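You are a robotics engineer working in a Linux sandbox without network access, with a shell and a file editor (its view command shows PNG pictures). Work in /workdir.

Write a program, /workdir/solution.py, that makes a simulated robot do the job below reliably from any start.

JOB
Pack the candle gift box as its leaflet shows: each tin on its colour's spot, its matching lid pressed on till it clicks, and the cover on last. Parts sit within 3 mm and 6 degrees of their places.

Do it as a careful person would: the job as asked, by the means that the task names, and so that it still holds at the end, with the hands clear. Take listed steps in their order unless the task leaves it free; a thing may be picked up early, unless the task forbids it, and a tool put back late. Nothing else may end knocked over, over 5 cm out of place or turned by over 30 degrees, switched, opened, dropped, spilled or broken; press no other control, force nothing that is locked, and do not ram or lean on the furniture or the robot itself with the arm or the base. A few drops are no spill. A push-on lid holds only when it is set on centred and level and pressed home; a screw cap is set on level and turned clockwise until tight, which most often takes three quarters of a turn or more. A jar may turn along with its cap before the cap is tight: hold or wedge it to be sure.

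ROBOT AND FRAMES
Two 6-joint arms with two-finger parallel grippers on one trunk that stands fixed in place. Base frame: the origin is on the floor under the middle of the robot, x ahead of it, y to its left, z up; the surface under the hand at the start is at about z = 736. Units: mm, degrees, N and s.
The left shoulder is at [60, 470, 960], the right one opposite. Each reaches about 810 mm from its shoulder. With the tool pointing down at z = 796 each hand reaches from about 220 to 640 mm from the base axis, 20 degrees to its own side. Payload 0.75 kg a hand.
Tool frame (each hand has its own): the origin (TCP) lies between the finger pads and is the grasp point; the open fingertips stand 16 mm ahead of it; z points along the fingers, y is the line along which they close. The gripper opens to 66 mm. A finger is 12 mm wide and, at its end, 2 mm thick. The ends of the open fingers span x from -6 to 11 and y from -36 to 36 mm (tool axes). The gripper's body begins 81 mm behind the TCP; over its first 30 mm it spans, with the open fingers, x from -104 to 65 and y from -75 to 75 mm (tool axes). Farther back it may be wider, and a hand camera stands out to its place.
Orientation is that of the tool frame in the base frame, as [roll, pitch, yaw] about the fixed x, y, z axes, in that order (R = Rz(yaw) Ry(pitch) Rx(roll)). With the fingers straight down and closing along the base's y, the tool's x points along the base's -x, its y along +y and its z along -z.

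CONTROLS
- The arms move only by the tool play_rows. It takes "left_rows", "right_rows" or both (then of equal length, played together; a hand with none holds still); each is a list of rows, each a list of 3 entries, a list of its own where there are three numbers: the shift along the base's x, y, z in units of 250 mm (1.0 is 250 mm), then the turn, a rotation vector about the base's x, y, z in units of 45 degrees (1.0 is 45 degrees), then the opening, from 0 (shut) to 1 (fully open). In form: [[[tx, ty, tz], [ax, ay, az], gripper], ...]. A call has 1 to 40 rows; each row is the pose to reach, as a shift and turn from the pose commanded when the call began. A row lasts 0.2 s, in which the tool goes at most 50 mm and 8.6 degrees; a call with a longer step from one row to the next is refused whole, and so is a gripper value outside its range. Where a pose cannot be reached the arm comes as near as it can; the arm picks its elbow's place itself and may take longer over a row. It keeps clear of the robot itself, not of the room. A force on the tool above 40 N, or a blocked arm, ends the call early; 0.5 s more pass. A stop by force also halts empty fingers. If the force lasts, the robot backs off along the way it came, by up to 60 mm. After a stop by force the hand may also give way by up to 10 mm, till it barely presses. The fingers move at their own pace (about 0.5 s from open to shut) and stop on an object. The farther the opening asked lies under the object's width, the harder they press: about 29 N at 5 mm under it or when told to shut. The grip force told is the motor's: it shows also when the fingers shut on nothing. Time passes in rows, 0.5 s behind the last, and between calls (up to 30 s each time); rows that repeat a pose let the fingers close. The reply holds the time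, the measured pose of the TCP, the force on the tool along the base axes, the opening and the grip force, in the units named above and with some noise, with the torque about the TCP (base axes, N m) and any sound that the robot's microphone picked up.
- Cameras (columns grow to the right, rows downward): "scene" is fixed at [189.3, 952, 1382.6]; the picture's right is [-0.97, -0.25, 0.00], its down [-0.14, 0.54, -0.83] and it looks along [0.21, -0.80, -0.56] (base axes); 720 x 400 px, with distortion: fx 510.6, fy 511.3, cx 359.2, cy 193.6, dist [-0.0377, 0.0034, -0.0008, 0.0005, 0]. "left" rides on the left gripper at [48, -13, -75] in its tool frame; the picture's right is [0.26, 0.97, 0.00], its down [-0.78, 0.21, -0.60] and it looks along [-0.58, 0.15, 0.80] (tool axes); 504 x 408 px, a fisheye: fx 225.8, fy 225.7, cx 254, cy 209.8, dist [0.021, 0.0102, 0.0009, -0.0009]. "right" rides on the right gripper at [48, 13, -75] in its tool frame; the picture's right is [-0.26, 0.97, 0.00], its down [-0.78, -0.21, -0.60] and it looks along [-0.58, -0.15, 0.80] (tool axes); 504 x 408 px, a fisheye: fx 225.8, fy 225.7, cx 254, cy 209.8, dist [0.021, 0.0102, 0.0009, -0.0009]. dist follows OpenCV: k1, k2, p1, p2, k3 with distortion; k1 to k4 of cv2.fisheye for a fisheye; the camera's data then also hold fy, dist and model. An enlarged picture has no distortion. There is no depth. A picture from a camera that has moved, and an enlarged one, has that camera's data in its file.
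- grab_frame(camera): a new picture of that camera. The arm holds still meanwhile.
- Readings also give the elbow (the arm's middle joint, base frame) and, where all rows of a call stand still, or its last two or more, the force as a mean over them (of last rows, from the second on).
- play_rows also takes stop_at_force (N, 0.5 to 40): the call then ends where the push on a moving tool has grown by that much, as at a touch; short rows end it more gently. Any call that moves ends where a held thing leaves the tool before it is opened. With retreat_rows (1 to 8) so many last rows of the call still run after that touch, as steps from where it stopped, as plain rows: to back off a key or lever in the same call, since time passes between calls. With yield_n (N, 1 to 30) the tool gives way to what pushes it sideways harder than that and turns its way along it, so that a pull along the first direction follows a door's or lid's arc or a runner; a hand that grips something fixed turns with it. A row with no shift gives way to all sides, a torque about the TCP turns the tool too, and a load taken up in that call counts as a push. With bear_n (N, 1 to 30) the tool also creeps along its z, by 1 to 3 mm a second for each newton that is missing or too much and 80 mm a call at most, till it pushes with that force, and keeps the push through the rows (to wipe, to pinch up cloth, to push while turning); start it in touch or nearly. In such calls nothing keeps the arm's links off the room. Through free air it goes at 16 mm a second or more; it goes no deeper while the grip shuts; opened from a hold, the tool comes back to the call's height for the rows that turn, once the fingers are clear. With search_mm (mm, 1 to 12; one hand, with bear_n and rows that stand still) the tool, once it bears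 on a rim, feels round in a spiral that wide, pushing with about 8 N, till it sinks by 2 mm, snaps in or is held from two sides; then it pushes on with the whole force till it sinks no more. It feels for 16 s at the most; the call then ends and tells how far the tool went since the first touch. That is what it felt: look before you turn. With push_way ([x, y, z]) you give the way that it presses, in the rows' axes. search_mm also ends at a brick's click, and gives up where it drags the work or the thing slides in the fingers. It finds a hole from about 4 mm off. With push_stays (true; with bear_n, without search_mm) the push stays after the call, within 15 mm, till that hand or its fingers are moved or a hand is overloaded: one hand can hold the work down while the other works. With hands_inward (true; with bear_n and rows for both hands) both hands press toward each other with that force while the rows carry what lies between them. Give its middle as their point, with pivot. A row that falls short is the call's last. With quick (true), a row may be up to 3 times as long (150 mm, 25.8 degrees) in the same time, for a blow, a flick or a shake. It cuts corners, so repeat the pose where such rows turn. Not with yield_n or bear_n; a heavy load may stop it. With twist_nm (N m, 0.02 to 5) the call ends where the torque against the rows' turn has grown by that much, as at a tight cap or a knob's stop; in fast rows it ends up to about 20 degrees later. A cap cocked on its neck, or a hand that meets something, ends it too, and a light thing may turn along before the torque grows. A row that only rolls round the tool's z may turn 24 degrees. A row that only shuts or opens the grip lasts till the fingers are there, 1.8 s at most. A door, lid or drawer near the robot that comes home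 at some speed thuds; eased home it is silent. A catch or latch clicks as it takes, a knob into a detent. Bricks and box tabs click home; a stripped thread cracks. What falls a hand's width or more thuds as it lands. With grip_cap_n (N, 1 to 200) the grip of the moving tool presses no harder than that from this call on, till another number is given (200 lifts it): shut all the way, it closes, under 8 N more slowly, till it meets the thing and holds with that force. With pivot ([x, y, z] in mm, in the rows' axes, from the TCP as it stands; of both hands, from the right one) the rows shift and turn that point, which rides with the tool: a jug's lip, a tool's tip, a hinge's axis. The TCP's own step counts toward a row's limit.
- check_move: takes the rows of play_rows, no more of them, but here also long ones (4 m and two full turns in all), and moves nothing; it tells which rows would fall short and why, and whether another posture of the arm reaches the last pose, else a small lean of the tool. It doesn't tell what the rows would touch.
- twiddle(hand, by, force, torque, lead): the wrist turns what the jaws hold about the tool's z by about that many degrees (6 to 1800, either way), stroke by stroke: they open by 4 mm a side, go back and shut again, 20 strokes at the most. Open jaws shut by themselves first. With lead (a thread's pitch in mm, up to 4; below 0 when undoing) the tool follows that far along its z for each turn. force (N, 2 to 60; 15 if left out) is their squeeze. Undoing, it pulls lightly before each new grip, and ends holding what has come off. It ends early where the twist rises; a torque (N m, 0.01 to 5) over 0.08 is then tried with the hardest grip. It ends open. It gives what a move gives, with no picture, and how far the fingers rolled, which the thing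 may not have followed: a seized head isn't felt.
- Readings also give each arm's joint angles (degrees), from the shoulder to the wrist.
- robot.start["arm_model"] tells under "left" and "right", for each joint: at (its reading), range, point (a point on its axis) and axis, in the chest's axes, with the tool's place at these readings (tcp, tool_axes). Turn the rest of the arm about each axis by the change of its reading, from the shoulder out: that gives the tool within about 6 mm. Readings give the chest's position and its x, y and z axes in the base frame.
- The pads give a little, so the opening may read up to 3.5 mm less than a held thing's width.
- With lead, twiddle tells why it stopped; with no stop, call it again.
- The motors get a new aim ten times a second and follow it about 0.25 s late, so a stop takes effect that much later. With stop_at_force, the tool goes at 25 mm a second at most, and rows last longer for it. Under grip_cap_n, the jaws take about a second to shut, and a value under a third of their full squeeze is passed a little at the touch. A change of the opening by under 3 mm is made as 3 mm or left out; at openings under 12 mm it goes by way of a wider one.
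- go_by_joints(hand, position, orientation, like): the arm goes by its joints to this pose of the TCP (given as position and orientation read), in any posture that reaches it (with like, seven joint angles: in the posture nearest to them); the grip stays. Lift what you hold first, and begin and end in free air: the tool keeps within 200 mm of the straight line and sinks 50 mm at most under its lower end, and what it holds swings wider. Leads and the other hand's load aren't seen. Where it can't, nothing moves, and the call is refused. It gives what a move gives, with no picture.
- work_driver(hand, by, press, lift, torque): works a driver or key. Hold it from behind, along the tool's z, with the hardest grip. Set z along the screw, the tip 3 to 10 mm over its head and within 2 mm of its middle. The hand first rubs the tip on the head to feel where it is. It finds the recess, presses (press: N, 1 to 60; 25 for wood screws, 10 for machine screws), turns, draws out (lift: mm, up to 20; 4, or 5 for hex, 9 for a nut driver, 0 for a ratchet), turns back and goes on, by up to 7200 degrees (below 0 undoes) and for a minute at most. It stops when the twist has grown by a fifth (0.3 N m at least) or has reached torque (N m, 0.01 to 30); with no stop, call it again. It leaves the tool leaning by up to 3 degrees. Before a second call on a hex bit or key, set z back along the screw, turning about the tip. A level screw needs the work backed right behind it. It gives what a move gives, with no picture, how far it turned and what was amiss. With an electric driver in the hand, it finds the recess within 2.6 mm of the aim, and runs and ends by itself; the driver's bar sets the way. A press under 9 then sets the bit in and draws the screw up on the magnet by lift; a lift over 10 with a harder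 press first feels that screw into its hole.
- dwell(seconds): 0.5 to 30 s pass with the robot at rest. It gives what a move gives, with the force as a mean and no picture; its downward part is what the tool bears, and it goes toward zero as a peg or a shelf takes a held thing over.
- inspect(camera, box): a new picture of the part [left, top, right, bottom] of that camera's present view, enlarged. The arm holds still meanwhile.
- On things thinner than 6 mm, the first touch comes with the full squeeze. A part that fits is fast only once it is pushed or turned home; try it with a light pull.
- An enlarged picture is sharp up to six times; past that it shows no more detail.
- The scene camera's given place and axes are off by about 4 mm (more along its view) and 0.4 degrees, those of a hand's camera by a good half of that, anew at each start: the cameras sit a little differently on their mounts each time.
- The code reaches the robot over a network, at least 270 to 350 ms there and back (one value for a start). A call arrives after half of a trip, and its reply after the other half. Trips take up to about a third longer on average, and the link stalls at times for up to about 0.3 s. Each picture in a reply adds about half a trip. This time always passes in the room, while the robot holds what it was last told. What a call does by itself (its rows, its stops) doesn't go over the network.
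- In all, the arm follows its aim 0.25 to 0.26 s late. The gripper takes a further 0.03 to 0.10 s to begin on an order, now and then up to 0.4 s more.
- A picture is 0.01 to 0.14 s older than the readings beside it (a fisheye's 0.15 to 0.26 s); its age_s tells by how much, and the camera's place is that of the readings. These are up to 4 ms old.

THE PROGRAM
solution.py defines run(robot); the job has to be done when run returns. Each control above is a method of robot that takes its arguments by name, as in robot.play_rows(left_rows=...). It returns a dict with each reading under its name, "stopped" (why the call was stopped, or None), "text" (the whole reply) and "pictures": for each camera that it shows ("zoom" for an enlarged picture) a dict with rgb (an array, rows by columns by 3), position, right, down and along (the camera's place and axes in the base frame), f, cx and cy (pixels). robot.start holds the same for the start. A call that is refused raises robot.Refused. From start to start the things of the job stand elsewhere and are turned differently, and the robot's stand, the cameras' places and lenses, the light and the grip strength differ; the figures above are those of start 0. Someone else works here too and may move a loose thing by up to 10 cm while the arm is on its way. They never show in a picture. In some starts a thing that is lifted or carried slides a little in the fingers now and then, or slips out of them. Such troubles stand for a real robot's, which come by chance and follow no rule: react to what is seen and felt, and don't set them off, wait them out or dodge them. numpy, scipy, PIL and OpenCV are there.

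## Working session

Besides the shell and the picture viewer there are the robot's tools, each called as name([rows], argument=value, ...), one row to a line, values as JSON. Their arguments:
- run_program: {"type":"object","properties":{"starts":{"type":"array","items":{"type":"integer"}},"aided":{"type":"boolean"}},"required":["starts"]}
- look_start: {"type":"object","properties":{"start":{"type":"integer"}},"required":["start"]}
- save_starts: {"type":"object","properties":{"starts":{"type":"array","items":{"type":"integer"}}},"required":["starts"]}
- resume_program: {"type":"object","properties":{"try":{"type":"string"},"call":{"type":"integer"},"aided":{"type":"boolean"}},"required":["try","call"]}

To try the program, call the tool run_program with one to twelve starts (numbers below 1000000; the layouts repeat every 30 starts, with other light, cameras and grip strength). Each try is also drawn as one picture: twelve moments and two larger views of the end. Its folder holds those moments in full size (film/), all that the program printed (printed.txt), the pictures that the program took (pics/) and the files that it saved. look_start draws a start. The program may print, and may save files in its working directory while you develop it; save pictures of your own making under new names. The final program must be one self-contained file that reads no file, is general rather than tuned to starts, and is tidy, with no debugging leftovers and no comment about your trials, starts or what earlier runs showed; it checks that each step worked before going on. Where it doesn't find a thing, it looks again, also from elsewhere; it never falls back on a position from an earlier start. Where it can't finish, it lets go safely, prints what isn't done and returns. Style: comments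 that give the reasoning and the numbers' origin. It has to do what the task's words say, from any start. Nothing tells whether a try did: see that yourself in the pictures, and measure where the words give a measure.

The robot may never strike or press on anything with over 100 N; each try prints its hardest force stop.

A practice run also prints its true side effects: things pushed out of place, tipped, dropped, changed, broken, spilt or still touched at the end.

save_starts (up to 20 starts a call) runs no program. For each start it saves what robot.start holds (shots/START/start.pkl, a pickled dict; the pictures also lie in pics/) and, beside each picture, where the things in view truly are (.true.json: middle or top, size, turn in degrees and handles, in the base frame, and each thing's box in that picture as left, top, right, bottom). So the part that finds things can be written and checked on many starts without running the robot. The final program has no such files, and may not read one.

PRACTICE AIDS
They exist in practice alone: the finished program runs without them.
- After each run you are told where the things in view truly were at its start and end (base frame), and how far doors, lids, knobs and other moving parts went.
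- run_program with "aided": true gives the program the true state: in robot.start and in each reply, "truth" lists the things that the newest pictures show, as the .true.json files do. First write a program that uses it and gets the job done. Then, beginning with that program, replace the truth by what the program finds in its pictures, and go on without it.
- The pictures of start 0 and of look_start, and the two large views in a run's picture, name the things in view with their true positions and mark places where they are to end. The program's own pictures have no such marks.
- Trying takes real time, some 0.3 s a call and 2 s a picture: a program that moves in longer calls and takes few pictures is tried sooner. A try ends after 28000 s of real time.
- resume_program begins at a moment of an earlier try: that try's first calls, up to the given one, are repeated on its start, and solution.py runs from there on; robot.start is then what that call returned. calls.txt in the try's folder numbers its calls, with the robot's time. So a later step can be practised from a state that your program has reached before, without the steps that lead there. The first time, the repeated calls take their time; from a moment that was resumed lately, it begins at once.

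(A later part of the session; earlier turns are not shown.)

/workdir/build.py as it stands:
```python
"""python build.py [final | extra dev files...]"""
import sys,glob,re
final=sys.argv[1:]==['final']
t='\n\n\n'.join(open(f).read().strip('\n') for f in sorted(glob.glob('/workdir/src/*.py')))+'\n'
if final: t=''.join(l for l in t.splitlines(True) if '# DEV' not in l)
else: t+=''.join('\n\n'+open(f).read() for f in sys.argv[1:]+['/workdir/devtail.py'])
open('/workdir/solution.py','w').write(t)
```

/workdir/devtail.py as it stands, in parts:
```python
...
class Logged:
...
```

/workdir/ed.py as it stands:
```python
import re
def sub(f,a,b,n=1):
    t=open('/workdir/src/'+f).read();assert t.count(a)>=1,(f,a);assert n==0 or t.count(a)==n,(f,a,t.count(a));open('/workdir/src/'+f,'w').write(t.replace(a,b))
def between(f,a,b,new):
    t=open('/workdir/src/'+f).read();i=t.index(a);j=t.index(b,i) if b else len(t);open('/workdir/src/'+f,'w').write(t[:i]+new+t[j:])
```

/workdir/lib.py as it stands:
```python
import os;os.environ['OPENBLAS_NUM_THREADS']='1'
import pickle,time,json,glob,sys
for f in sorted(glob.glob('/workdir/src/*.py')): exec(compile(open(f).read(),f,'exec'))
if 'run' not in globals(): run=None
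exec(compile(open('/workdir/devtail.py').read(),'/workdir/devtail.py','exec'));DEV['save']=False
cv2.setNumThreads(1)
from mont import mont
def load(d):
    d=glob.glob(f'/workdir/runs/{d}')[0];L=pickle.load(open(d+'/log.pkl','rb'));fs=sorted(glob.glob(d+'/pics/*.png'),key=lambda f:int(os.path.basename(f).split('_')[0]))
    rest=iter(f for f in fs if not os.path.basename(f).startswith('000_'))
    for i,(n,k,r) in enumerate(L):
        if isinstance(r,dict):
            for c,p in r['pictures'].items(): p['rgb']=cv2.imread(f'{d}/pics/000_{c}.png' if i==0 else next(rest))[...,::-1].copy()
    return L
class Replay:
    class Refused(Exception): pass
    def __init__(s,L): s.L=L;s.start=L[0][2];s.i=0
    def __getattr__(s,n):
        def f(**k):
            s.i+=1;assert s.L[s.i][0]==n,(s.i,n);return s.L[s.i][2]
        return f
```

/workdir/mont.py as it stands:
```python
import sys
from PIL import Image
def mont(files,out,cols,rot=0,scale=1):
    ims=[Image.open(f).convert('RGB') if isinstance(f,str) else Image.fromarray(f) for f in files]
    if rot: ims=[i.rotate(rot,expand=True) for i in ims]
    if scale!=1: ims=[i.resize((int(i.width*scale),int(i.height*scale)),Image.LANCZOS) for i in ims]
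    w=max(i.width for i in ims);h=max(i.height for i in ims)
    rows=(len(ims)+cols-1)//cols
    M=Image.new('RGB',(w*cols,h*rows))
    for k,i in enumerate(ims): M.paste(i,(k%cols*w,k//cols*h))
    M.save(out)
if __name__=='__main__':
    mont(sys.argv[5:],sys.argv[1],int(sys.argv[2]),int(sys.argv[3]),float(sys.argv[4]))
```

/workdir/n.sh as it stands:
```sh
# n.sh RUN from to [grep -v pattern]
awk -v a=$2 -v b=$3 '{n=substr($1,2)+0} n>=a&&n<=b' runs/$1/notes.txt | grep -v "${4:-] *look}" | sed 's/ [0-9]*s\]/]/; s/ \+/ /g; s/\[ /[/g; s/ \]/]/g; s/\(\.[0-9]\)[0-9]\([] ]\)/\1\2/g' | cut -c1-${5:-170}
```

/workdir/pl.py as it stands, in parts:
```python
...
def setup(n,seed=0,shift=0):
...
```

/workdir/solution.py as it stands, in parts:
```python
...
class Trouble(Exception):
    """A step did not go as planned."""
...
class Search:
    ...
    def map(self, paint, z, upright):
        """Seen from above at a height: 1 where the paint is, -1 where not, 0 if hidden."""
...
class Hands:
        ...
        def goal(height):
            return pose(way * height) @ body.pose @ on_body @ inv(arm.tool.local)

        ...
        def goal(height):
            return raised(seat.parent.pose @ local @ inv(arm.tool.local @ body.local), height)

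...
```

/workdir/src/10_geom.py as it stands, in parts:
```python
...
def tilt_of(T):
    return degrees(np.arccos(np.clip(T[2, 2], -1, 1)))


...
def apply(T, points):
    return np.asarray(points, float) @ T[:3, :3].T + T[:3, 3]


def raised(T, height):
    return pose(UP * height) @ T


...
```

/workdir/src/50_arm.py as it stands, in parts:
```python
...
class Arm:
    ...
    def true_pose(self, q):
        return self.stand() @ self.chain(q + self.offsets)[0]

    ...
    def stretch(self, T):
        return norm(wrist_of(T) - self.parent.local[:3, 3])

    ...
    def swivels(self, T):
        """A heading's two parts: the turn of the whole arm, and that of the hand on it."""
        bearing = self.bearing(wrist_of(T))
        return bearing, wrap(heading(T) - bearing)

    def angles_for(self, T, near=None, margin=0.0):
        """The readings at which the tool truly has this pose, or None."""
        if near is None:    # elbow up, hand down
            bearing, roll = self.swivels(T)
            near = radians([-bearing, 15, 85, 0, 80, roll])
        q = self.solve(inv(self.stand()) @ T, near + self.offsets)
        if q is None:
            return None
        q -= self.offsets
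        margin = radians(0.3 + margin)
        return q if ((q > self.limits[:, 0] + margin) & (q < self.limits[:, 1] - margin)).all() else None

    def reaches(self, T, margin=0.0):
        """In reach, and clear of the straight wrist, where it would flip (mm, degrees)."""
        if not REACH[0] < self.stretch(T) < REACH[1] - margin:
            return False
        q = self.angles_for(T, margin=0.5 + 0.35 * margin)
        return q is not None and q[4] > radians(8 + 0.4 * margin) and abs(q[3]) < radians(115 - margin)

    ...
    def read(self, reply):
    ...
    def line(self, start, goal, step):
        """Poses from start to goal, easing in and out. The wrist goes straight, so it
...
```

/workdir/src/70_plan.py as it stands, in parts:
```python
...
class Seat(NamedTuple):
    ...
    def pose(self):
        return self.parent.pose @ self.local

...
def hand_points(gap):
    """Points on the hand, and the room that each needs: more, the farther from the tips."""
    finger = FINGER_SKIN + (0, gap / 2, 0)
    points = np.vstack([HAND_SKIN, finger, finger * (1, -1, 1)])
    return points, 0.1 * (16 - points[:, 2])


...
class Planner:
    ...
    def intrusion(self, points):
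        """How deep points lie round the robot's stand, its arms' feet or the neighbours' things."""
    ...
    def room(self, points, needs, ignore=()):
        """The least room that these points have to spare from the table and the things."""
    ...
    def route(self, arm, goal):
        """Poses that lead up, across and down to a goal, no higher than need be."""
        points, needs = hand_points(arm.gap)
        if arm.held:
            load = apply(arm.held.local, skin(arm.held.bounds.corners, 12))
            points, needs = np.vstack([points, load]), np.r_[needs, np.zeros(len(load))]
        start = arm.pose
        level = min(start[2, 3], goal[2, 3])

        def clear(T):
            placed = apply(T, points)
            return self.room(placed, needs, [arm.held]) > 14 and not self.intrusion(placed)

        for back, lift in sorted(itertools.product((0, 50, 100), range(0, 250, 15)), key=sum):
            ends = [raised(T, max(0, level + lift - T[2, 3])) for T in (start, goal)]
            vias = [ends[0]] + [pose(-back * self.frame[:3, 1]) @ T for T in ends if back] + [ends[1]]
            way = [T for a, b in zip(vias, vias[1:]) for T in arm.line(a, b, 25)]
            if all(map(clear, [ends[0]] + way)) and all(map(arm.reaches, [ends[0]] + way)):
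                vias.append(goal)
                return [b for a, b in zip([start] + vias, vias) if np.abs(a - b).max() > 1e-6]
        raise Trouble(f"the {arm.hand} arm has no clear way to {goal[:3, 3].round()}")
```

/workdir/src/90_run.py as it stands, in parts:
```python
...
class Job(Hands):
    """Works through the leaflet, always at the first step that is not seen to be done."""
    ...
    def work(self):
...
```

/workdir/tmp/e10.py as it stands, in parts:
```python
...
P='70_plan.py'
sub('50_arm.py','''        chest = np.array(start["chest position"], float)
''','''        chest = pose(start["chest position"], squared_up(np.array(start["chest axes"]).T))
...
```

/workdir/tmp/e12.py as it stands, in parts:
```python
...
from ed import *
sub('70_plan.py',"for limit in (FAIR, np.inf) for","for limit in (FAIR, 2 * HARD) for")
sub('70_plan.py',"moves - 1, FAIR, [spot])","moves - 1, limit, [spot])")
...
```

run_program(starts=[90,91,94,96,101,103,108,109], aided=true)

```text
start 90: the program ran to its end; ended at 1710 s after 828 calls; force stops 0; side effects: none; picture: runs/032_start90/film.png
truly, at the start (base frame, mm): teal gift box middle [539.0, 181.0, 763.0], turned -95.0 degrees; long divider middle [421.0, 411.0, 766.0], turned -88.0 degrees; short divider middle [385.0, 410.0, 766.0], turned -88.0 degrees; short divider middle [349.0, 408.0, 766.0], turned -88.0 degrees; purple candle tin middle [611.0, -94.0, 768.0], turned -132.0 degrees; pink candle tin middle [437.0, -169.0, 768.0], turned -105.0 degrees; yellow candle tin middle [617.0, -186.0, 768.0], turned -102.0 degrees; green candle tin middle [514.0, -87.0, 768.0], turned -93.0 degrees; blue candle tin middle [572.0, -10.0, 768.0], turned -75.0 degrees; orange candle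 tin middle [523.0, -174.0, 768.0], turned -47.0 degrees; long matchbox middle [369.0, 190.0, 768.0], turned -94.0 degrees; teal box cover middle [564.0, 423.0, 775.0], turned -92.0 degrees; purple tin lid middle [356.0, -8.0, 754.0], turned -87.0 degrees; pink tin lid middle [431.0, -72.0, 754.0], turned -94.0 degrees; yellow tin lid middle [359.0, -168.0, 754.0], turned -85.0 degrees; green tin lid middle [383.0, 85.0, 754.0], turned -95.0 degrees
truly, at the end (base frame, mm): teal gift box middle [538.0, 180.0, 763.0], turned -95.0 degrees; teal box cover middle [538.0, 179.0, 790.0], turned -94.0 degrees; brass wing nut middle [308.0, -532.0, 757.0], turned -80.0 degrees; red tip plug middle [329.0, -395.0, 758.0], turned -92.0 degrees; divider rack middle [383.0, 410.0, 753.0], turned -87.0 degrees; mould tube middle [332.0, -316.0, 782.0], turned -92.0 degrees; red tip plug middle [407.0, -398.0, 758.0], turned -92.0 degrees; red candle middle [301.0, 651.0, 807.0], turned -92.0 degrees; blue candle middle [347.0, 649.0, 807.0], turned -92.0 degrees; green candle middle [255.0, 653.0, 807.0], turned -92.0 degrees; yellow candle middle [393.0, 647.0, 807.0], turned -92.0 degrees; mould tube middle [410.0, -319.0, 782.0], turned -92.0 degrees; mould stand middle [395.0, -606.0, 803.0], turned -92.0 degrees; red tip plug middle [484.0, -402.0, 758.0], turned -92.0 degrees; candle rack middle [350.0, 677.0, 757.0], turned -92.0 degrees; mould tube middle [488.0, -323.0, 782.0], turned -92.0 degrees
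Setback: stopped in row 7 (left hand): the held thing left the tool
Setback: stopped in row 6 (left hand): the held thing left the tool
The gift box is packed.
TRUE 15 [('pink tin', (2.2, 0)), ('pink lid', (2.2, 0)), ('green tin', (1.4, 0))] tilt 0
{'BLOCKED': 0, 'CENTRE': 0, 'FIND': 7, 'REFIT': 6, 'DRAW': 0}

start 91: the program ran to its end; ended at 1419 s after 727 calls; force stops 0; side effects: none; picture: runs/032_start91/film.png
truly, at the start (base frame, mm): teal gift box middle [499.0, 121.0, 752.0], turned -93.0 degrees; long divider middle [406.0, 379.0, 754.0], turned -98.0 degrees; short divider middle [370.0, 384.0, 754.0], turned -98.0 degrees; short divider middle [334.0, 389.0, 754.0], turned -98.0 degrees; purple candle tin middle [618.0, -133.0, 756.0], turned -146.0 degrees; pink candle tin middle [396.0, -206.0, 756.0], turned -116.0 degrees; yellow candle tin middle [616.0, -227.0, 756.0], turned -92.0 degrees; green candle tin middle [505.0, -126.0, 756.0], turned -81.0 degrees; blue candle tin middle [509.0, -44.0, 756.0], turned -63.0 degrees; orange candle tin middle [485.0, -218.0, 756.0], turned -51.0 degrees; long matchbox middle [383.0, 191.0, 756.0], turned -68.0 degrees; teal box cover middle [514.0, 376.0, 764.0], turned -92.0 degrees; purple tin lid middle [304.0, -20.0, 742.0], turned -100.0 degrees; pink tin lid middle [401.0, -113.0, 742.0], turned -90.0 degrees; yellow tin lid middle [305.0, -188.0, 742.0], turned -97.0 degrees; green tin lid middle [386.0, 69.0, 742.0], turned -101.0 degrees
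truly, at the end (base frame, mm): teal gift box middle [501.0, 120.0, 752.0], turned -93.0 degrees; teal box cover middle [502.0, 118.0, 779.0], turned -93.0 degrees; red tip plug middle [283.0, -430.0, 746.0], turned -93.0 degrees; mould tube middle [287.0, -351.0, 770.0], turned -93.0 degrees; blue candle middle [311.0, 614.0, 795.0], turned -93.0 degrees; red candle middle [265.0, 617.0, 795.0], turned -93.0 degrees; red tip plug middle [361.0, -434.0, 746.0], turned -93.0 degrees; yellow candle middle [357.0, 612.0, 795.0], turned -93.0 degrees; mould tube middle [365.0, -355.0, 770.0], turned -93.0 degrees; brass wing nut middle [261.0, -567.0, 746.0], turned -81.0 degrees; green candle middle [219.0, 619.0, 795.0], turned -93.0 degrees; divider rack middle [367.0, 385.0, 742.0], turned -98.0 degrees; red tip plug middle [439.0, -438.0, 746.0], turned -93.0 degrees; mould tube middle [443.0, -359.0, 770.0], turned -93.0 degrees; candle rack middle [314.0, 642.0, 745.0], turned -93.0 degrees; mould stand middle [348.0, -641.0, 792.0], turned -93.0 degrees
The gift box is packed.
TRUE 17 [('orange lid', (250.4, 0)), ('blue lid', (176.0, 0)), ('cover', (2.2, 0))] tilt 0
{'BLOCKED': 1, 'CENTRE': 0, 'FIND': 2, 'REFIT': 2, 'DRAW': 0}

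start 94: the program ran to its end; ended at 1373 s after 716 calls; force stops 0; side effects: none; picture: runs/032_start94/film.png
truly, at the start (base frame, mm): teal gift box middle [442.0, 198.0, 751.0], turned -102.0 degrees; long divider middle [331.0, 451.0, 753.0], turned -87.0 degrees; short divider middle [295.0, 449.0, 753.0], turned -87.0 degrees; short divider middle [259.0, 447.0, 753.0], turned -87.0 degrees; purple candle tin middle [567.0, -62.0, 755.0], turned -128.0 degrees; pink candle tin middle [402.0, -151.0, 755.0], turned -111.0 degrees; yellow candle tin middle [596.0, -144.0, 755.0], turned -88.0 degrees; green candle tin middle [483.0, -65.0, 755.0], turned -77.0 degrees; blue candle tin middle [504.0, 24.0, 755.0], turned -57.0 degrees; orange candle tin middle [517.0, -153.0, 755.0], turned -39.0 degrees; long matchbox middle [310.0, 265.0, 755.0], turned -100.0 degrees; teal box cover middle [478.0, 448.0, 763.0], turned -90.0 degrees; purple tin lid middle [301.0, 19.0, 741.0], turned -106.0 degrees; pink tin lid middle [396.0, -64.0, 741.0], turned -93.0 degrees; yellow tin lid middle [303.0, -144.0, 741.0], turned -81.0 degrees; green tin lid middle [291.0, 109.0, 741.0], turned -100.0 degrees
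truly, at the end (base frame, mm): teal gift box middle [441.0, 199.0, 751.0], turned -102.0 degrees; teal box cover middle [441.0, 198.0, 778.0], turned -102.0 degrees; brass wing nut middle [299.0, -522.0, 745.0], turned -76.0 degrees; divider rack middle [292.0, 449.0, 741.0], turned -86.0 degrees; red tip plug middle [309.0, -384.0, 746.0], turned -88.0 degrees; red tip plug middle [387.0, -381.0, 746.0], turned -88.0 degrees; mould tube middle [306.0, -305.0, 769.0], turned -88.0 degrees; mould stand middle [391.0, -589.0, 791.0], turned -88.0 degrees; mould tube middle [384.0, -302.0, 769.0], turned -88.0 degrees; red candle middle [200.0, 657.0, 794.0], turned -88.0 degrees; red tip plug middle [465.0, -378.0, 746.0], turned -88.0 degrees; green candle middle [154.0, 655.0, 794.0], turned -88.0 degrees; mould tube middle [462.0, -299.0, 769.0], turned -88.0 degrees; candle rack middle [246.0, 687.0, 744.0], turned -88.0 degrees; pouring plate middle [516.0, -585.0, 751.0], turned -88.0 degrees; plate rest middle [516.0, -585.0, 740.0], turned -88.0 degrees
Setback: stopped in row 8 (right hand): the held thing left the tool
The gift box is packed.
TRUE 15 [('orange tin', (1.5, 0)), ('matchbox', (1.4, 0)), ('purple lid', (1.4, 0))] tilt 0
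{'BLOCKED': 0, 'CENTRE': 3, 'FIND': 6, 'REFIT': 4, 'DRAW': 0}

start 96: the program ran to its end; ended at 1336 s after 695 calls; force stops 0; side effects: none; picture: runs/032_start96/film.png
truly, at the start (base frame, mm): teal gift box middle [501.0, 179.0, 749.0], turned -93.0 degrees; long divider middle [457.0, 413.0, 752.0], turned -85.0 degrees; short divider middle [421.0, 410.0, 752.0], turned -85.0 degrees; short divider middle [386.0, 407.0, 752.0], turned -85.0 degrees; purple candle tin middle [624.0, -78.0, 754.0], turned -131.0 degrees; pink candle tin middle [453.0, -150.0, 754.0], turned -111.0 degrees; yellow candle tin middle [719.0, -163.0, 754.0], turned -134.0 degrees; green candle tin middle [540.0, -76.0, 754.0], turned -80.0 degrees; blue candle tin middle [537.0, 4.0, 754.0], turned -69.0 degrees; orange candle tin middle [538.0, -160.0, 754.0], turned -46.0 degrees; long matchbox middle [384.0, 224.0, 754.0], turned -100.0 degrees; teal box cover middle [566.0, 438.0, 761.0], turned -91.0 degrees; purple tin lid middle [369.0, 13.0, 740.0], turned -70.0 degrees; pink tin lid middle [456.0, -69.0, 740.0], turned -98.0 degrees; yellow tin lid middle [350.0, -161.0, 740.0], turned -96.0 degrees; green tin lid middle [385.0, 94.0, 740.0], turned -90.0 degrees
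truly, at the end (base frame, mm): teal gift box middle [500.0, 179.0, 749.0], turned -93.0 degrees; teal box cover middle [500.0, 179.0, 777.0], turned -93.0 degrees; brass wing nut middle [330.0, -522.0, 744.0], turned -79.0 degrees; red tip plug middle [348.0, -385.0, 744.0], turned -91.0 degrees; mould tube middle [350.0, -306.0, 768.0], turned -91.0 degrees; red tip plug middle [426.0, -386.0, 744.0], turned -91.0 degrees; divider rack middle [424.0, 411.0, 739.0], turned -84.0 degrees; mould stand middle [419.0, -594.0, 790.0], turned -91.0 degrees; mould tube middle [428.0, -307.0, 768.0], turned -91.0 degrees; red tip plug middle [504.0, -388.0, 744.0], turned -91.0 degrees; mould tube middle [506.0, -309.0, 768.0], turned -91.0 degrees; pouring plate middle [543.0, -597.0, 749.0], turned -91.0 degrees; plate rest middle [543.0, -597.0, 739.0], turned -91.0 degrees; red tip plug middle [582.0, -390.0, 744.0], turned -91.0 degrees; mould tube middle [584.0, -311.0, 768.0], turned -91.0 degrees
The gift box is packed.
TRUE 15 [('green tin', (1.7, 0)), ('green lid', (1.7, 0)), ('orange tin', (1.4, 0))] tilt 0
{'BLOCKED': 0, 'CENTRE': 0, 'FIND': 2, 'REFIT': 1, 'DRAW': 0}

start 101: the program ran to its end; ended at 1760 s after 894 calls; force stops 0; side effects: none; picture: runs/032_start101/film.png
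truly, at the start (base frame, mm): teal gift box middle [552.0, 144.0, 758.0], turned -87.0 degrees; long divider middle [487.0, 384.0, 760.0], turned -96.0 degrees; short divider middle [451.0, 387.0, 760.0], turned -96.0 degrees; short divider middle [415.0, 391.0, 760.0], turned -96.0 degrees; purple candle tin middle [619.0, -134.0, 762.0], turned -142.0 degrees; pink candle tin middle [436.0, -198.0, 762.0], turned -118.0 degrees; yellow candle tin middle [724.0, -182.0, 762.0], turned -77.0 degrees; green candle tin middle [528.0, -123.0, 762.0], turned -84.0 degrees; blue candle tin middle [536.0, -39.0, 762.0], turned -67.0 degrees; orange candle tin middle [520.0, -206.0, 762.0], turned -50.0 degrees; long matchbox middle [391.0, 165.0, 762.0], turned -68.0 degrees; teal box cover middle [591.0, 388.0, 770.0], turned -95.0 degrees; purple tin lid middle [365.0, -29.0, 748.0], turned -103.0 degrees; pink tin lid middle [450.0, -114.0, 748.0], turned -102.0 degrees; yellow tin lid middle [334.0, -193.0, 748.0], turned -93.0 degrees; green tin lid middle [411.0, 51.0, 748.0], turned -79.0 degrees
truly, at the end (base frame, mm): teal gift box middle [553.0, 143.0, 758.0], turned -87.0 degrees; teal box cover middle [552.0, 142.0, 785.0], turned -87.0 degrees; red tip plug middle [314.0, -417.0, 752.0], turned -95.0 degrees; mould tube middle [322.0, -338.0, 776.0], turned -95.0 degrees; brass wing nut middle [286.0, -553.0, 752.0], turned -83.0 degrees; red tip plug middle [392.0, -424.0, 752.0], turned -95.0 degrees; mould tube middle [399.0, -345.0, 776.0], turned -95.0 degrees; red tip plug middle [469.0, -431.0, 752.0], turned -95.0 degrees; mould stand middle [369.0, -631.0, 798.0], turned -95.0 degrees; mould tube middle [477.0, -353.0, 776.0], turned -95.0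 degrees; divider rack middle [451.0, 387.0, 748.0], turned -95.0 degrees; red tip plug middle [547.0, -439.0, 752.0], turned -95.0 degrees; pouring plate middle [494.0, -643.0, 758.0], turned -95.0 degrees; mould tube middle [555.0, -360.0, 776.0], turned -95.0 degrees; plate rest middle [494.0, -643.0, 747.0], turned -95.0 degrees; mould leaflet middle [672.0, -659.0, 874.0], turned -95.0 degrees
The gift box is packed.
TRUE 15 [('purple tin', (2.0, 0)), ('purple lid', (2.0, 0)), ('yellow tin', (1.8, 0))] tilt 0
{'BLOCKED': 1, 'CENTRE': 0, 'FIND': 3, 'REFIT': 2, 'DRAW': 0}

start 103: the program ran to its end; ended at 1863 s after 960 calls; force stops 0; side effects: none; picture: runs/032_start103/film.png
truly, at the start (base frame, mm): teal gift box middle [553.0, 140.0, 752.0], turned -101.0 degrees; long divider middle [474.0, 364.0, 755.0], turned -98.0 degrees; short divider middle [439.0, 369.0, 755.0], turned -98.0 degrees; short divider middle [403.0, 374.0, 755.0], turned -98.0 degrees; purple candle tin middle [613.0, -142.0, 757.0], turned -136.0 degrees; pink candle tin middle [434.0, -209.0, 757.0], turned -128.0 degrees; yellow candle tin middle [702.0, -212.0, 757.0], turned -100.0 degrees; green candle tin middle [533.0, -134.0, 757.0], turned -90.0 degrees; blue candle tin middle [558.0, -33.0, 757.0], turned -77.0 degrees; orange candle tin middle [520.0, -214.0, 757.0], turned -67.0 degrees; long matchbox middle [417.0, 162.0, 757.0], turned -104.0 degrees; teal box cover middle [598.0, 376.0, 764.0], turned -96.0 degrees; purple tin lid middle [367.0, -40.0, 743.0], turned -101.0 degrees; pink tin lid middle [448.0, -115.0, 743.0], turned -93.0 degrees; yellow tin lid middle [348.0, -206.0, 743.0], turned -99.0 degrees; green tin lid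 middle [382.0, 46.0, 743.0], turned -118.0 degrees
truly, at the end (base frame, mm): teal gift box middle [553.0, 140.0, 752.0], turned -101.0 degrees; teal box cover middle [553.0, 139.0, 780.0], turned -101.0 degrees; red tip plug middle [313.0, -426.0, 747.0], turned -96.0 degrees; mould tube middle [321.0, -347.0, 771.0], turned -96.0 degrees; brass wing nut middle [284.0, -561.0, 746.0], turned -84.0 degrees; red tip plug middle [391.0, -434.0, 747.0], turned -96.0 degrees; mould tube middle [399.0, -355.0, 771.0], turned -96.0 degrees; red tip plug middle [468.0, -442.0, 747.0], turned -96.0 degrees; divider rack middle [439.0, 369.0, 742.0], turned -97.0 degrees; mould tube middle [476.0, -363.0, 771.0], turned -96.0 degrees; mould stand middle [366.0, -640.0, 793.0], turned -96.0 degrees; red tip plug middle [546.0, -450.0, 747.0], turned -96.0 degrees; mould tube middle [554.0, -371.0, 771.0], turned -96.0 degrees; pouring plate middle [491.0, -653.0, 752.0], turned -96.0 degrees; plate rest middle [491.0, -653.0, 742.0], turned -96.0 degrees; mould leaflet middle [668.0, -672.0, 869.0], turned -96.0 degrees
The gift box is packed.
TRUE 15 [('yellow tin', (1.2, 0)), ('yellow lid', (1.2, 0)), ('short divider0', (1.1, 0))] tilt 0
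{'BLOCKED': 3, 'CENTRE': 2, 'FIND': 3, 'REFIT': 9, 'DRAW': 0}

start 108: the program ran to its end; ended at 1529 s after 771 calls; force stops 0; side effects: none; picture: runs/032_start108/film.png
truly, at the start (base frame, mm): teal gift box middle [510.0, 138.0, 764.0], turned -103.0 degrees; long divider middle [448.0, 389.0, 766.0], turned -97.0 degrees; short divider middle [413.0, 394.0, 766.0], turned -97.0 degrees; short divider middle [377.0, 398.0, 766.0], turned -97.0 degrees; purple candle tin middle [631.0, -150.0, 768.0], turned -114.0 degrees; pink candle tin middle [389.0, -203.0, 768.0], turned -119.0 degrees; yellow candle tin middle [556.0, -219.0, 768.0], turned -102.0 degrees; green candle tin middle [490.0, -122.0, 768.0], turned -95.0 degrees; blue candle tin middle [507.0, -38.0, 768.0], turned -64.0 degrees; orange candle tin middle [472.0, -211.0, 768.0], turned -51.0 degrees; long matchbox middle [331.0, 172.0, 768.0], turned -74.0 degrees; teal box cover middle [546.0, 383.0, 776.0], turned -96.0 degrees; purple tin lid middle [329.0, -21.0, 754.0], turned -120.0 degrees; pink tin lid middle [418.0, -121.0, 754.0], turned -93.0 degrees; yellow tin lid middle [298.0, -197.0, 754.0], turned -109.0 degrees; green tin lid middle [333.0, 64.0, 754.0], turned -100.0 degrees
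truly, at the end (base frame, mm): teal gift box middle [512.0, 138.0, 764.0], turned -103.0 degrees; teal box cover middle [512.0, 138.0, 791.0], turned -103.0 degrees; red tip plug middle [265.0, -420.0, 758.0], turned -96.0 degrees; red tip plug middle [343.0, -428.0, 758.0], turned -96.0 degrees; red candle middle [297.0, 626.0, 807.0], turned -96.0 degrees; blue candle middle [343.0, 621.0, 807.0], turned -96.0 degrees; mould tube middle [273.0, -342.0, 782.0], turned -96.0 degrees; mould tube middle [351.0, -350.0, 782.0], turned -96.0 degrees; brass wing nut middle [237.0, -556.0, 758.0], turned -84.0 degrees; green candle middle [251.0, 630.0, 807.0], turned -96.0 degrees; yellow candle middle [388.0, 616.0, 807.0], turned -96.0 degrees; red tip plug middle [421.0, -436.0, 758.0], turned -96.0 degrees; divider rack middle [411.0, 394.0, 754.0], turned -97.0 degrees; mould tube middle [428.0, -357.0, 782.0], turned -96.0 degrees; mould stand middle [319.0, -635.0, 804.0], turned -96.0 degrees; candle rack middle [346.0, 649.0, 757.0], turned -96.0 degrees
Setback: stopped in row 8 (right hand): the held thing left the tool
Setback: stopped in row 4 (left hand): the held thing left the tool
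The gift box is packed.
TRUE 15 [('short divider1', (1.0, 0)), ('green tin', (0.9, 0)), ('green lid', (0.9, 0))] tilt 0
{'BLOCKED': 0, 'CENTRE': 0, 'FIND': 9, 'REFIT': 2, 'DRAW': 0}

start 109: the program ran to its end; ended at 673 s after 364 calls; force stops 0; side effects: none; picture: runs/032_start109/film.png
truly, at the start (base frame, mm): teal gift box middle [286.0, 844.0, 765.0], turned -45.0 degrees; long divider middle [54.0, 897.0, 768.0], turned -55.0 degrees; short divider middle [25.0, 877.0, 768.0], turned -55.0 degrees; short divider middle [-5.0, 857.0, 768.0], turned -55.0 degrees; purple candle tin middle [539.0, 697.0, 769.0], turned -89.0 degrees; pink candle tin middle [476.0, 515.0, 769.0], turned -68.0 degrees; yellow candle tin middle [604.0, 646.0, 769.0], turned -49.0 degrees; green candle tin middle [475.0, 634.0, 769.0], turned -34.0 degrees; blue candle tin middle [402.0, 709.0, 769.0], turned 2.0 degrees; orange candle tin middle [535.0, 575.0, 769.0], turned 0.0 degrees; long matchbox middle [199.0, 746.0, 770.0], turned -36.0 degrees; teal box cover middle [120.0, 1006.0, 777.0], turned -45.0 degrees; purple tin lid middle [288.0, 578.0, 756.0], turned -49.0 degrees; pink tin lid middle [420.0, 571.0, 756.0], turned -43.0 degrees; yellow tin lid middle [413.0, 440.0, 756.0], turned -49.0 degrees; green tin lid middle [251.0, 654.0, 756.0], turned -35.0 degrees
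truly, at the end (base frame, mm): teal gift box middle [286.0, 844.0, 765.0], turned -45.0 degrees; long divider middle [277.0, 853.0, 766.0], turned -45.0 degrees; short divider middle [21.0, 887.0, 768.0], turned -54.0 degrees; short divider middle [-7.0, 867.0, 768.0], turned -54.0 degrees; purple candle tin middle [539.0, 697.0, 769.0], turned -89.0 degrees; pink candle tin middle [476.0, 515.0, 769.0], turned -68.0 degrees; yellow candle tin middle [604.0, 646.0, 769.0], turned -49.0 degrees; green candle tin middle [475.0, 634.0, 769.0], turned -34.0 degrees; blue candle tin middle [402.0, 709.0, 769.0], turned 2.0 degrees; orange candle tin middle [535.0, 575.0, 769.0], turned 0.0 degrees; long matchbox middle [199.0, 746.0, 770.0], turned -36.0 degrees; teal box cover middle [120.0, 1006.0, 777.0], turned -45.0 degrees; purple tin lid middle [288.0, 578.0, 756.0], turned -49.0 degrees; pink tin lid middle [420.0, 571.0, 756.0], turned -43.0 degrees; yellow tin lid middle [413.0, 440.0, 756.0], turned -49.0 degrees; green tin lid middle [251.0, 654.0, 756.0], turned -35.0 degrees
Setback: the right arm has no clear way to [182. 201. 949.]
Setback: the right arm has no clear way to [182. 201. 949.]
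Setback: the right arm has no clear way to [182. 201. 949.]
Setback: the right arm has no clear way to [182. 201. 949.]
Setback: the right arm has no clear way to [182. 201. 949.]
Setback: the right arm has no clear way to [182. 201. 949.]
Setback: the right arm has no clear way to [182. 201. 949.]
Setback: the right arm has no clear way to [182. 201. 949.]
Setback: the right arm has no clear way to [182. 201. 949.]
Setback: the right arm has no clear way to [182. 201. 949.]
Setback: the right arm has no clear way to [181. 201. 949.]
Setback: the right arm has no clear way to [181. 201. 949.]
Setback while clearing the hands: the right arm has no clear way to [ 295. -470.  967.]
Setback while clearing the hands: the right arm has no clear way to [ 295. -470.  967.]
Setback while clearing the hands: the right arm has no clear way to [ 295. -470.  967.]
Not done: first short divider, second short divider, orange tin, blue tin, green tin, yellow tin, pink tin, purple tin, orange lid, blue lid, green lid, yellow lid, pink lid, purple lid, matchbox, cover
TRUE 13 [('pink tin', (401.6, 0)), ('yellow lid', (400.1, 0)), ('purple tin', (359.7, 0))] tilt 0
{'BLOCKED': 4, 'CENTRE': 0, 'FIND': 2, 'REFIT': 1, 'DRAW': 0}
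```

```bash
cd /workdir && cat > tmp/q.py <<'E'
import sys;sys.path.insert(0,'/workdir')
from pl import *
J=setup(109);a=J.arms['right'];L=pickle.load(open('runs/032_start109/log.pkl','rb'))
a.offsets*=0
for i,(n,k,r) in enumerate(L):
    if n=='play_rows' and 'right_rows' in k: a.read(r);print(i,r['right_position'],r['right_joint angles'],round(a.stretch(a.pose)),a.reaches(a.pose),J.planner.intrusion(apply(a.pose,hand_points(66)[0])),'reach' in r['text'])
E
python tmp/q.py; bash n.sh 032_start109 28 110 "settle|FOUND" 170 | head -50
```

```text
2 [291.7, -469.2, 970.2] [0.1, -21.7, 0.0, 129.3, 0.1, 72.0, -0.2] 312 True 0 False
18 [211.9, 144.8, 910.3] [82.5, 38.4, 0.0, 70.9, -34.3, 38.7, 52.8] 526 True 0 False
20 [317.8, 63.0, 919.8] [64.0, 26.8, 0.0, 89.8, 1.4, 20.8, 1.0] 469 True 0 False
22 [357.2, 143.4, 932.4] [64.1, 44.7, 0.0, 54.7, 0.6, 39.1, 1.2] 563 True 0 False
24 [232.8, -90.8, 971.5] [65.4, -8.1, 0.0, 129.0, 1.4, 13.6, 0.8] 313 True 0 False
26 [408.1, -43.1, 925.6] [41.4, 23.2, 0.0, 95.5, 50.7, 35.6, -72.9] 450 True 0 False
28 [392.8, -137.0, 949.5] [31.3, 9.8, 0.0, 112.3, 59.5, 40.6, -89.1] 385 True 0 False
30 [405.7, 123.1, 929.2] [53.0, 50.1, 0.0, 46.9, 32.8, 48.7, -47.4] 577 True 0 False
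43 [174.1, 219.9, 975.4] [80.2, 45.5, 0.0, 47.2, 2.2, 41.3, -1.4] 576 True 0 False
[29] look right 0.5s jump [-0.5 -0.4 -0.5 0. 0.2 -0.1] err [-1.6 8.4] spread 0.6 dz -3.8 missed []
[31] look right 1.8s jump [-0.9 2. -0.7 -0.2 0.1 0.] err [-2.2 9.8] spread 6.2 dz -4.0 missed [('green tin', 25, 0.3)]
[31] FIND rack [22.4 875.5 753.0]
[33] look left 1.0s jump [-0.2 -0.3 -0.1 -0.1 -0. 0.] err [-1.8 -1.2] spread 0.7 dz -1.9 missed []
[33] FIND green tin [474.8 635.2 767.8]
[35] look left 0.3s jump [0.5 -0.4 -0. 0. -0.2 -0.] err [-0.3 0.9] spread 2.2 dz -1.9 missed []
[35] PLAN long divider 0.8 ('left', 0, 'box', array([274.47, 852.8]), 0)
[35] MOVE long divider 0.8 box 0
[37] look left 0.4s jump [-0.2 -0.4 -0.2 -0.1 -0. -0.] err [-1.9 -1.2] spread 0.5 dz -1.9 missed []
[39] look left 0.2s jump [0.2 0. -0.3 -0. -0. 0.] err [-1.8 -1.2] spread 0.5 dz -1.8 missed []
[39] settle 0 [0.4 1.1 2.6 0.8 -0.1 -0.1]
[40] settle 0 [-0.0 0.6 0.6 0.3 -0.0 -0.2]
[41] gripped long divider 1.4 [-0.4 0.3 1.0 0.0 0.0 0.2] [0.7 0.7 6.9]
[45] look right 0.5s jump [0.9 0.7 -1.1 -0.2 0.1 -0.2] err [-1.6 -1.] spread 1.6 dz -1.9 missed []
[45] peer (132, 0.50) (442, 0.92) off [0.6 -1.5 52.9 -0.5 -0.2 -0.9]
[46] look left 0.1s jump [-0.3 -0. 0.4 -0. 0. -0.] err [-1.8 -1.] spread 0.2 dz -1.9 missed []
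[46] own (81, 0.88) (539, 0.86) off [0.7 -1.6 53.6 -0.2 -0.2 -0.9] slid [0.0 0.1 -0.3 -0.3 0.0 0.2] 1.4 [-2.1 -1.2 1.5]
[48] look right 0.3s jump [0.2 0. -0.3 -0. -0. -0.1] err [-1.7 -1.] spread 1.7 dz -1.9 missed []
[48] peer (139, 0.63) (365, 0.94) off [-0.5 -0.2 36.3 -0.2 -0.0 -0.4]
[49] look left 0.3s jump [0.3 0.1 -0.1 0. -0. 0.] err [-1.7 -1.1] spread 0.3 dz -1.9 missed []
[49] own (89, 0.91) (534, 0.88) off [-0.7 -0.7 36.2 -0.2 0. -0.3] slid [0.2 0.1 0.0 -0.2 0.0 0.2] 1.4 [-0.4 -0.3 1.3]
[49] settle 0 [-0.9 0.1 -4.8 -0.1 0.1 0.3]
[50] settle 1 [1.5 1.5 0.0 0.0 0.0 -0.1]
[51] settle 2 [-1.7 2.7 1.1 0.5 -0.0 -0.1]
[52] settle 3 [0.4 1.5 0.4 0.2 -0.0 -0.3]
[53] settle 4 [-0.1 1.6 -0.0 -0.0 -0.2 -0.0]
[54] settle 5 [-1.8 0.2 1.6 0.2 0.0 0.2]
[55] settle 6 [-0.3 1.7 1.4 0.2 -0.1 -0.1]
[56] settle 7 [0.2 1.0 0.9 -0.2 0.0 -0.1]
[57] settle 8 [1.8 -0.9 0.1 -0.1 -0.0 -0.1]
[58] settle 9 [1.5 0.4 -0.7 0.1 0.1 0.2]
[59] settle 10 [0.5 0.2 2.0 0.2 -0.1 -0.2]
[60] down 20.4 short -0.9 [-0.4 -1.3 1.]
[61] down 11.4 short -0.7 [-0.5 -0.2 2.1]
[62] down -1.5 short 1.5 [-0.2 -0.8 3.]
[63] look right 0.2s jump [0.2 0.2 -0.2 -0. -0. -0.] err [-1.7 -1.] spread 1.8 dz -1.9 missed []
[63] peer (80, 0.70) (312, 0.88) off [-0.7 -0.0 0.2 0.0 -0.0 -0.0]
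[64] look left 0.3s jump [0.1 -0. 0.2 -0. 0. 0.] err [-1.7 -1.1] spread 0.6 dz -1.9 missed []
[64] own (89, 0.88) (416, 0.85) off [-0.4 -0.6 0.1 -0.1 0.0 -0.1] slid [0.1 0.1 -0.2 -0.1 -0.0 0.3] 1.4 [-0.2 -0.8 3.]
[68] look right 0.4s jump [0.3 0.1 -0. -0. 0. -0.1] err [-1.6 -1.2] spread 1.8 dz -2.0 missed []
[68] peer (83, 0.84) (337, 0.87) off [-0.4 -0.2 0. 0.6 -0. -0.0]
[69] look left 0.2s jump [0.4 -0.1 -0.3 -0. -0.1 -0.] err [-1.6 -1.2] spread 1.6 dz -2.0 missed []
[69] own (171, 0.81) (674, 0.91) off [-0.3 -0.4 -0. 0.1 0. -0.0] slid None 65.6 [-0.1 -0.3 -2.]
[69] gauge (86, 0.91) [-0.1 -0.1 0.1 -0.1 -0.0 -0.0]
[69] placed long divider [0.6 -0. 0.1]
[69] PLAN first short divider 1.6 ('left', 10, 'box', array([296.35, 831.0]), 0)
[69] MOVE first short divider 1.6 box 0
[71] look left 0.2s jump [0.1 0.5 0.1 0.1 0. 0.] err [-2.9 -2.2] spread 0.0 dz -1.9 missed []
[73] look left 0.1s jump [-0.1 -0.1 0. -0. 0. -0.] err [-2.9 -2.3] spread 0.0 dz -1.9 missed []
[73] settle 0 [-0.3 1.0 -0.3 0.1 0.0 -0.]
```

```bash
cd /workdir && cat > tmp/q.py <<'E'
import sys;sys.path.insert(0,'/workdir')
from lib import *
DEV['save']=True
L=load('032_start109');J=Job(Logged(Replay(L)));P=J.planner;r0=P.route
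def route(arm,goal):
    try: return r0(arm,goal)
    except Trouble:
        pts,needs=hand_points(arm.gap)
        for T in [arm.pose]+arm.line(arm.pose,goal,25)+[raised(arm.pose,30)]:
            print(T[:3,3].round(),180-tilt_of(T),arm.stretch(T),arm.reaches(T),degrees(arm.angles_for(T)) if arm.angles_for(T) is not None else None,P.intrusion(apply(T,pts)),P.room(apply(T,pts),needs))
        print(degrees(arm.q),degrees(arm.limits).T);sys.exit()
P.route=route;J.work()
E
python tmp/q.py
```

```text
[172. 222. 974.] 46.29267518765198 575.3521141466789 False None 0 209.12608557195435
[177. 212. 962.] 46.14619235298298 563.4452726216247 True [79.59 43.2  53.73  2.45 37.19 -1.51] 0 196.64203820858287
[182. 201. 949.] 46.0 551.7624270936534 True [78.96 41.4  59.4   2.82 33.47 -1.82] 0 184.15820150054273
[ 172.  222. 1004.] 46.29267518765198 583.9737409397754 False None 0 239.12608557195435
[80.19 45.53 47.1   2.17 41.35 -1.3 ] [[-175. -104.    2. -175. -105. -175.]
 [ 175.   70.  178.  175.  126.  175.]]
```

```bash
cd /workdir && python - <<'E'
from ed import *
sub('50_arm.py','''        if near is None:    # elbow up, hand down
            bearing, roll = self.swivels(T)
            near = radians([-bearing, 15, 85, 0, 80, roll])
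''','''        if near is None:    # elbow up, hand down; the two arms count their swivels opposite ways
            bearing, roll = np.sign(self.axes[0, 2]) * np.array(self.swivels(T))
            near = radians([bearing, 15, 85, 0, 80, -roll])
''')
E
cat > tmp/q.py <<'E'
import sys;sys.path.insert(0,'/workdir')
from pl import *
J=setup(0);rg=np.random.default_rng(0)
for a in J.arms.values():
    bad=0;n=0
    for i in range(3000):
        q=radians(rg.uniform([-100,-40,20,-100,10,-165],[100,68,160,100,110,165]));T=a.true_pose(q)
        if tilt_of(T)>114 and abs(T[2,1])<.55 and abs(a.swivels(T)[1])<150 and 740<T[2,3]<1100:
            n+=1;r=a.angles_for(T);bad+=r is None or abs(r-q).max()>.01
    print(a.hand,bad,n)
E
python tmp/q.py; time timeout 500 python pl3.py '[(n,2,0) for n in (70,72,121,109,17,7,3,11,13)]' | cut -c1-200
```

```text
left 1 545
right 0 528
70 [7, 7] [] {(450.0, 160.0), (310.0, 140.0), (370.0, 150.0), (250.0, 130.0)} 75
72 [7, 7] [] {(370.0, 220.0), (250.0, 210.0), (250.0, 200.0), (310.0, 210.0)} 72
121 [7, 7] [] {(370.0, 220.0), (310.0, 210.0), (250.0, 160.0), (450.0, 240.0), (250.0, 210.0)} 87
109 [7, 7] [] {(640.0, 200.0), 'pink lid', 'purple lid'} 60
17 [7, 7] [] {(370.0, 220.0), (250.0, 210.0), (450.0, 240.0)} 46
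7 [7, 7] [] {(540.0, 210.0), (450.0, 190.0), (250.0, 150.0), (370.0, 170.0), (250.0, 130.0)} 102
3 [7, 7] [] {(370.0, 220.0), (250.0, 160.0), (450.0, 240.0), (250.0, 130.0), (250.0, 210.0), (250.0, 200.0)} 87
11 [7, 7] [] {(540.0, 210.0), (370.0, 220.0), (450.0, 190.0), (250.0, 160.0), (450.0, 240.0), (250.0, 130.0), (250.0, 200.0)} 42
13 [7, 7] [] {(370.0, 220.0), (310.0, 210.0), (250.0, 160.0), (540.0, 260.0), (450.0, 240.0), (250.0, 130.0), (250.0, 210.0), (250.0, 200.0)} 42
real	2m54.174s
user	5m27.330s
sys	0m0.114s
```

```bash
cd /workdir && python - <<'E'
from ed import *
between('70_plan.py',"        for back, lift in sorted(",None,'''        marginal = None     # a way that is clear, though at the edge of the arm's reach
        for back, lift in sorted(itertools.product((0, 50, 100), range(0, 250, 15)), key=sum):
            ends = [raised(T, max(0, level + lift - T[2, 3])) for T in (start, goal)]
            vias = [ends[0]] + [pose(-back * self.frame[:3, 1]) @ T for T in ends if back] + [ends[1]]
            way = [ends[0]] + [T for a, b in zip(vias, vias[1:]) for T in arm.line(a, b, 25)]
            if all(map(clear, way)):
                route = [b for a, b in zip([start] + vias, vias) if np.abs(a - b).max() > 1e-6 and b is not goal]
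                route = [T for T in route if np.abs(T - goal).max() > 1e-6] + [goal]
                if all(map(arm.reaches, way)):
                    return route
                marginal = marginal or route
        if not marginal:
            raise Trouble(f"the {arm.hand} arm has no clear way to {goal[:3, 3].round()}")
        return marginal
''')
sub('70_plan.py','''                route = [b for a, b in zip([start] + vias, vias) if np.abs(a - b).max() > 1e-6 and b is not goal]
                route = [T for T in route if np.abs(T - goal).max() > 1e-6] + [goal]
''','''                route = [T for T in vias if not (np.allclose(T, start) or np.allclose(T, goal))] + [goal]
''')
E
tail -32 src/70_plan.py; timeout 300 python pl3.py '[(n,3,0) for n in (109,4)]' | cut -c1-200; python build.py final; cp solution.py old/final_v1.py; cp -r src old/src_v1; python -c "import solution"; wc -l solution.py
```

```text
        angles /= angles.std(0) + radians(5)
        chosen = [0]
        for _ in range(min(count, len(tools))):
            chosen.append(norm(angles[:, None] - angles[chosen], axis=2).min(1).argmax())
        return sorted((tools[i - 1] for i in chosen[1:]), key=heading)

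    def route(self, arm, goal):
        """Poses that lead up, across and down to a goal, no higher than need be."""
        points, needs = hand_points(arm.gap)
        if arm.held:
            load = apply(arm.held.local, skin(arm.held.bounds.corners, 12))
            points, needs = np.vstack([points, load]), np.r_[needs, np.zeros(len(load))]
        start = arm.pose
        level = min(start[2, 3], goal[2, 3])

        def clear(T):
            placed = apply(T, points)
            return self.room(placed, needs, [arm.held]) > 14 and not self.intrusion(placed)

        marginal = None     # a way that is clear, though at the edge of the arm's reach
        for back, lift in sorted(itertools.product((0, 50, 100), range(0, 250, 15)), key=sum):
            ends = [raised(T, max(0, level + lift - T[2, 3])) for T in (start, goal)]
            vias = [ends[0]] + [pose(-back * self.frame[:3, 1]) @ T for T in ends if back] + [ends[1]]
            way = [ends[0]] + [T for a, b in zip(vias, vias[1:]) for T in arm.line(a, b, 25)]
            if all(map(clear, way)):
                route = [T for T in vias if not (np.allclose(T, start) or np.allclose(T, goal))] + [goal]
                if all(map(arm.reaches, way)):
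                    return route
                marginal = marginal or route
        if not marginal:
            raise Trouble(f"the {arm.hand} arm has no clear way to {goal[:3, 3].round()}")
        return marginal
109 [7, 7] [] {(640.0, 200.0), 'pink lid', 'second short divider', 'purple lid'} 15
4 [7, 7] [] {(370.0, 220.0), (310.0, 210.0), (250.0, 160.0), (540.0, 260.0), (450.0, 240.0), (250.0, 130.0), (250.0, 210.0), (250.0, 200.0)} 207
2450 solution.py
```

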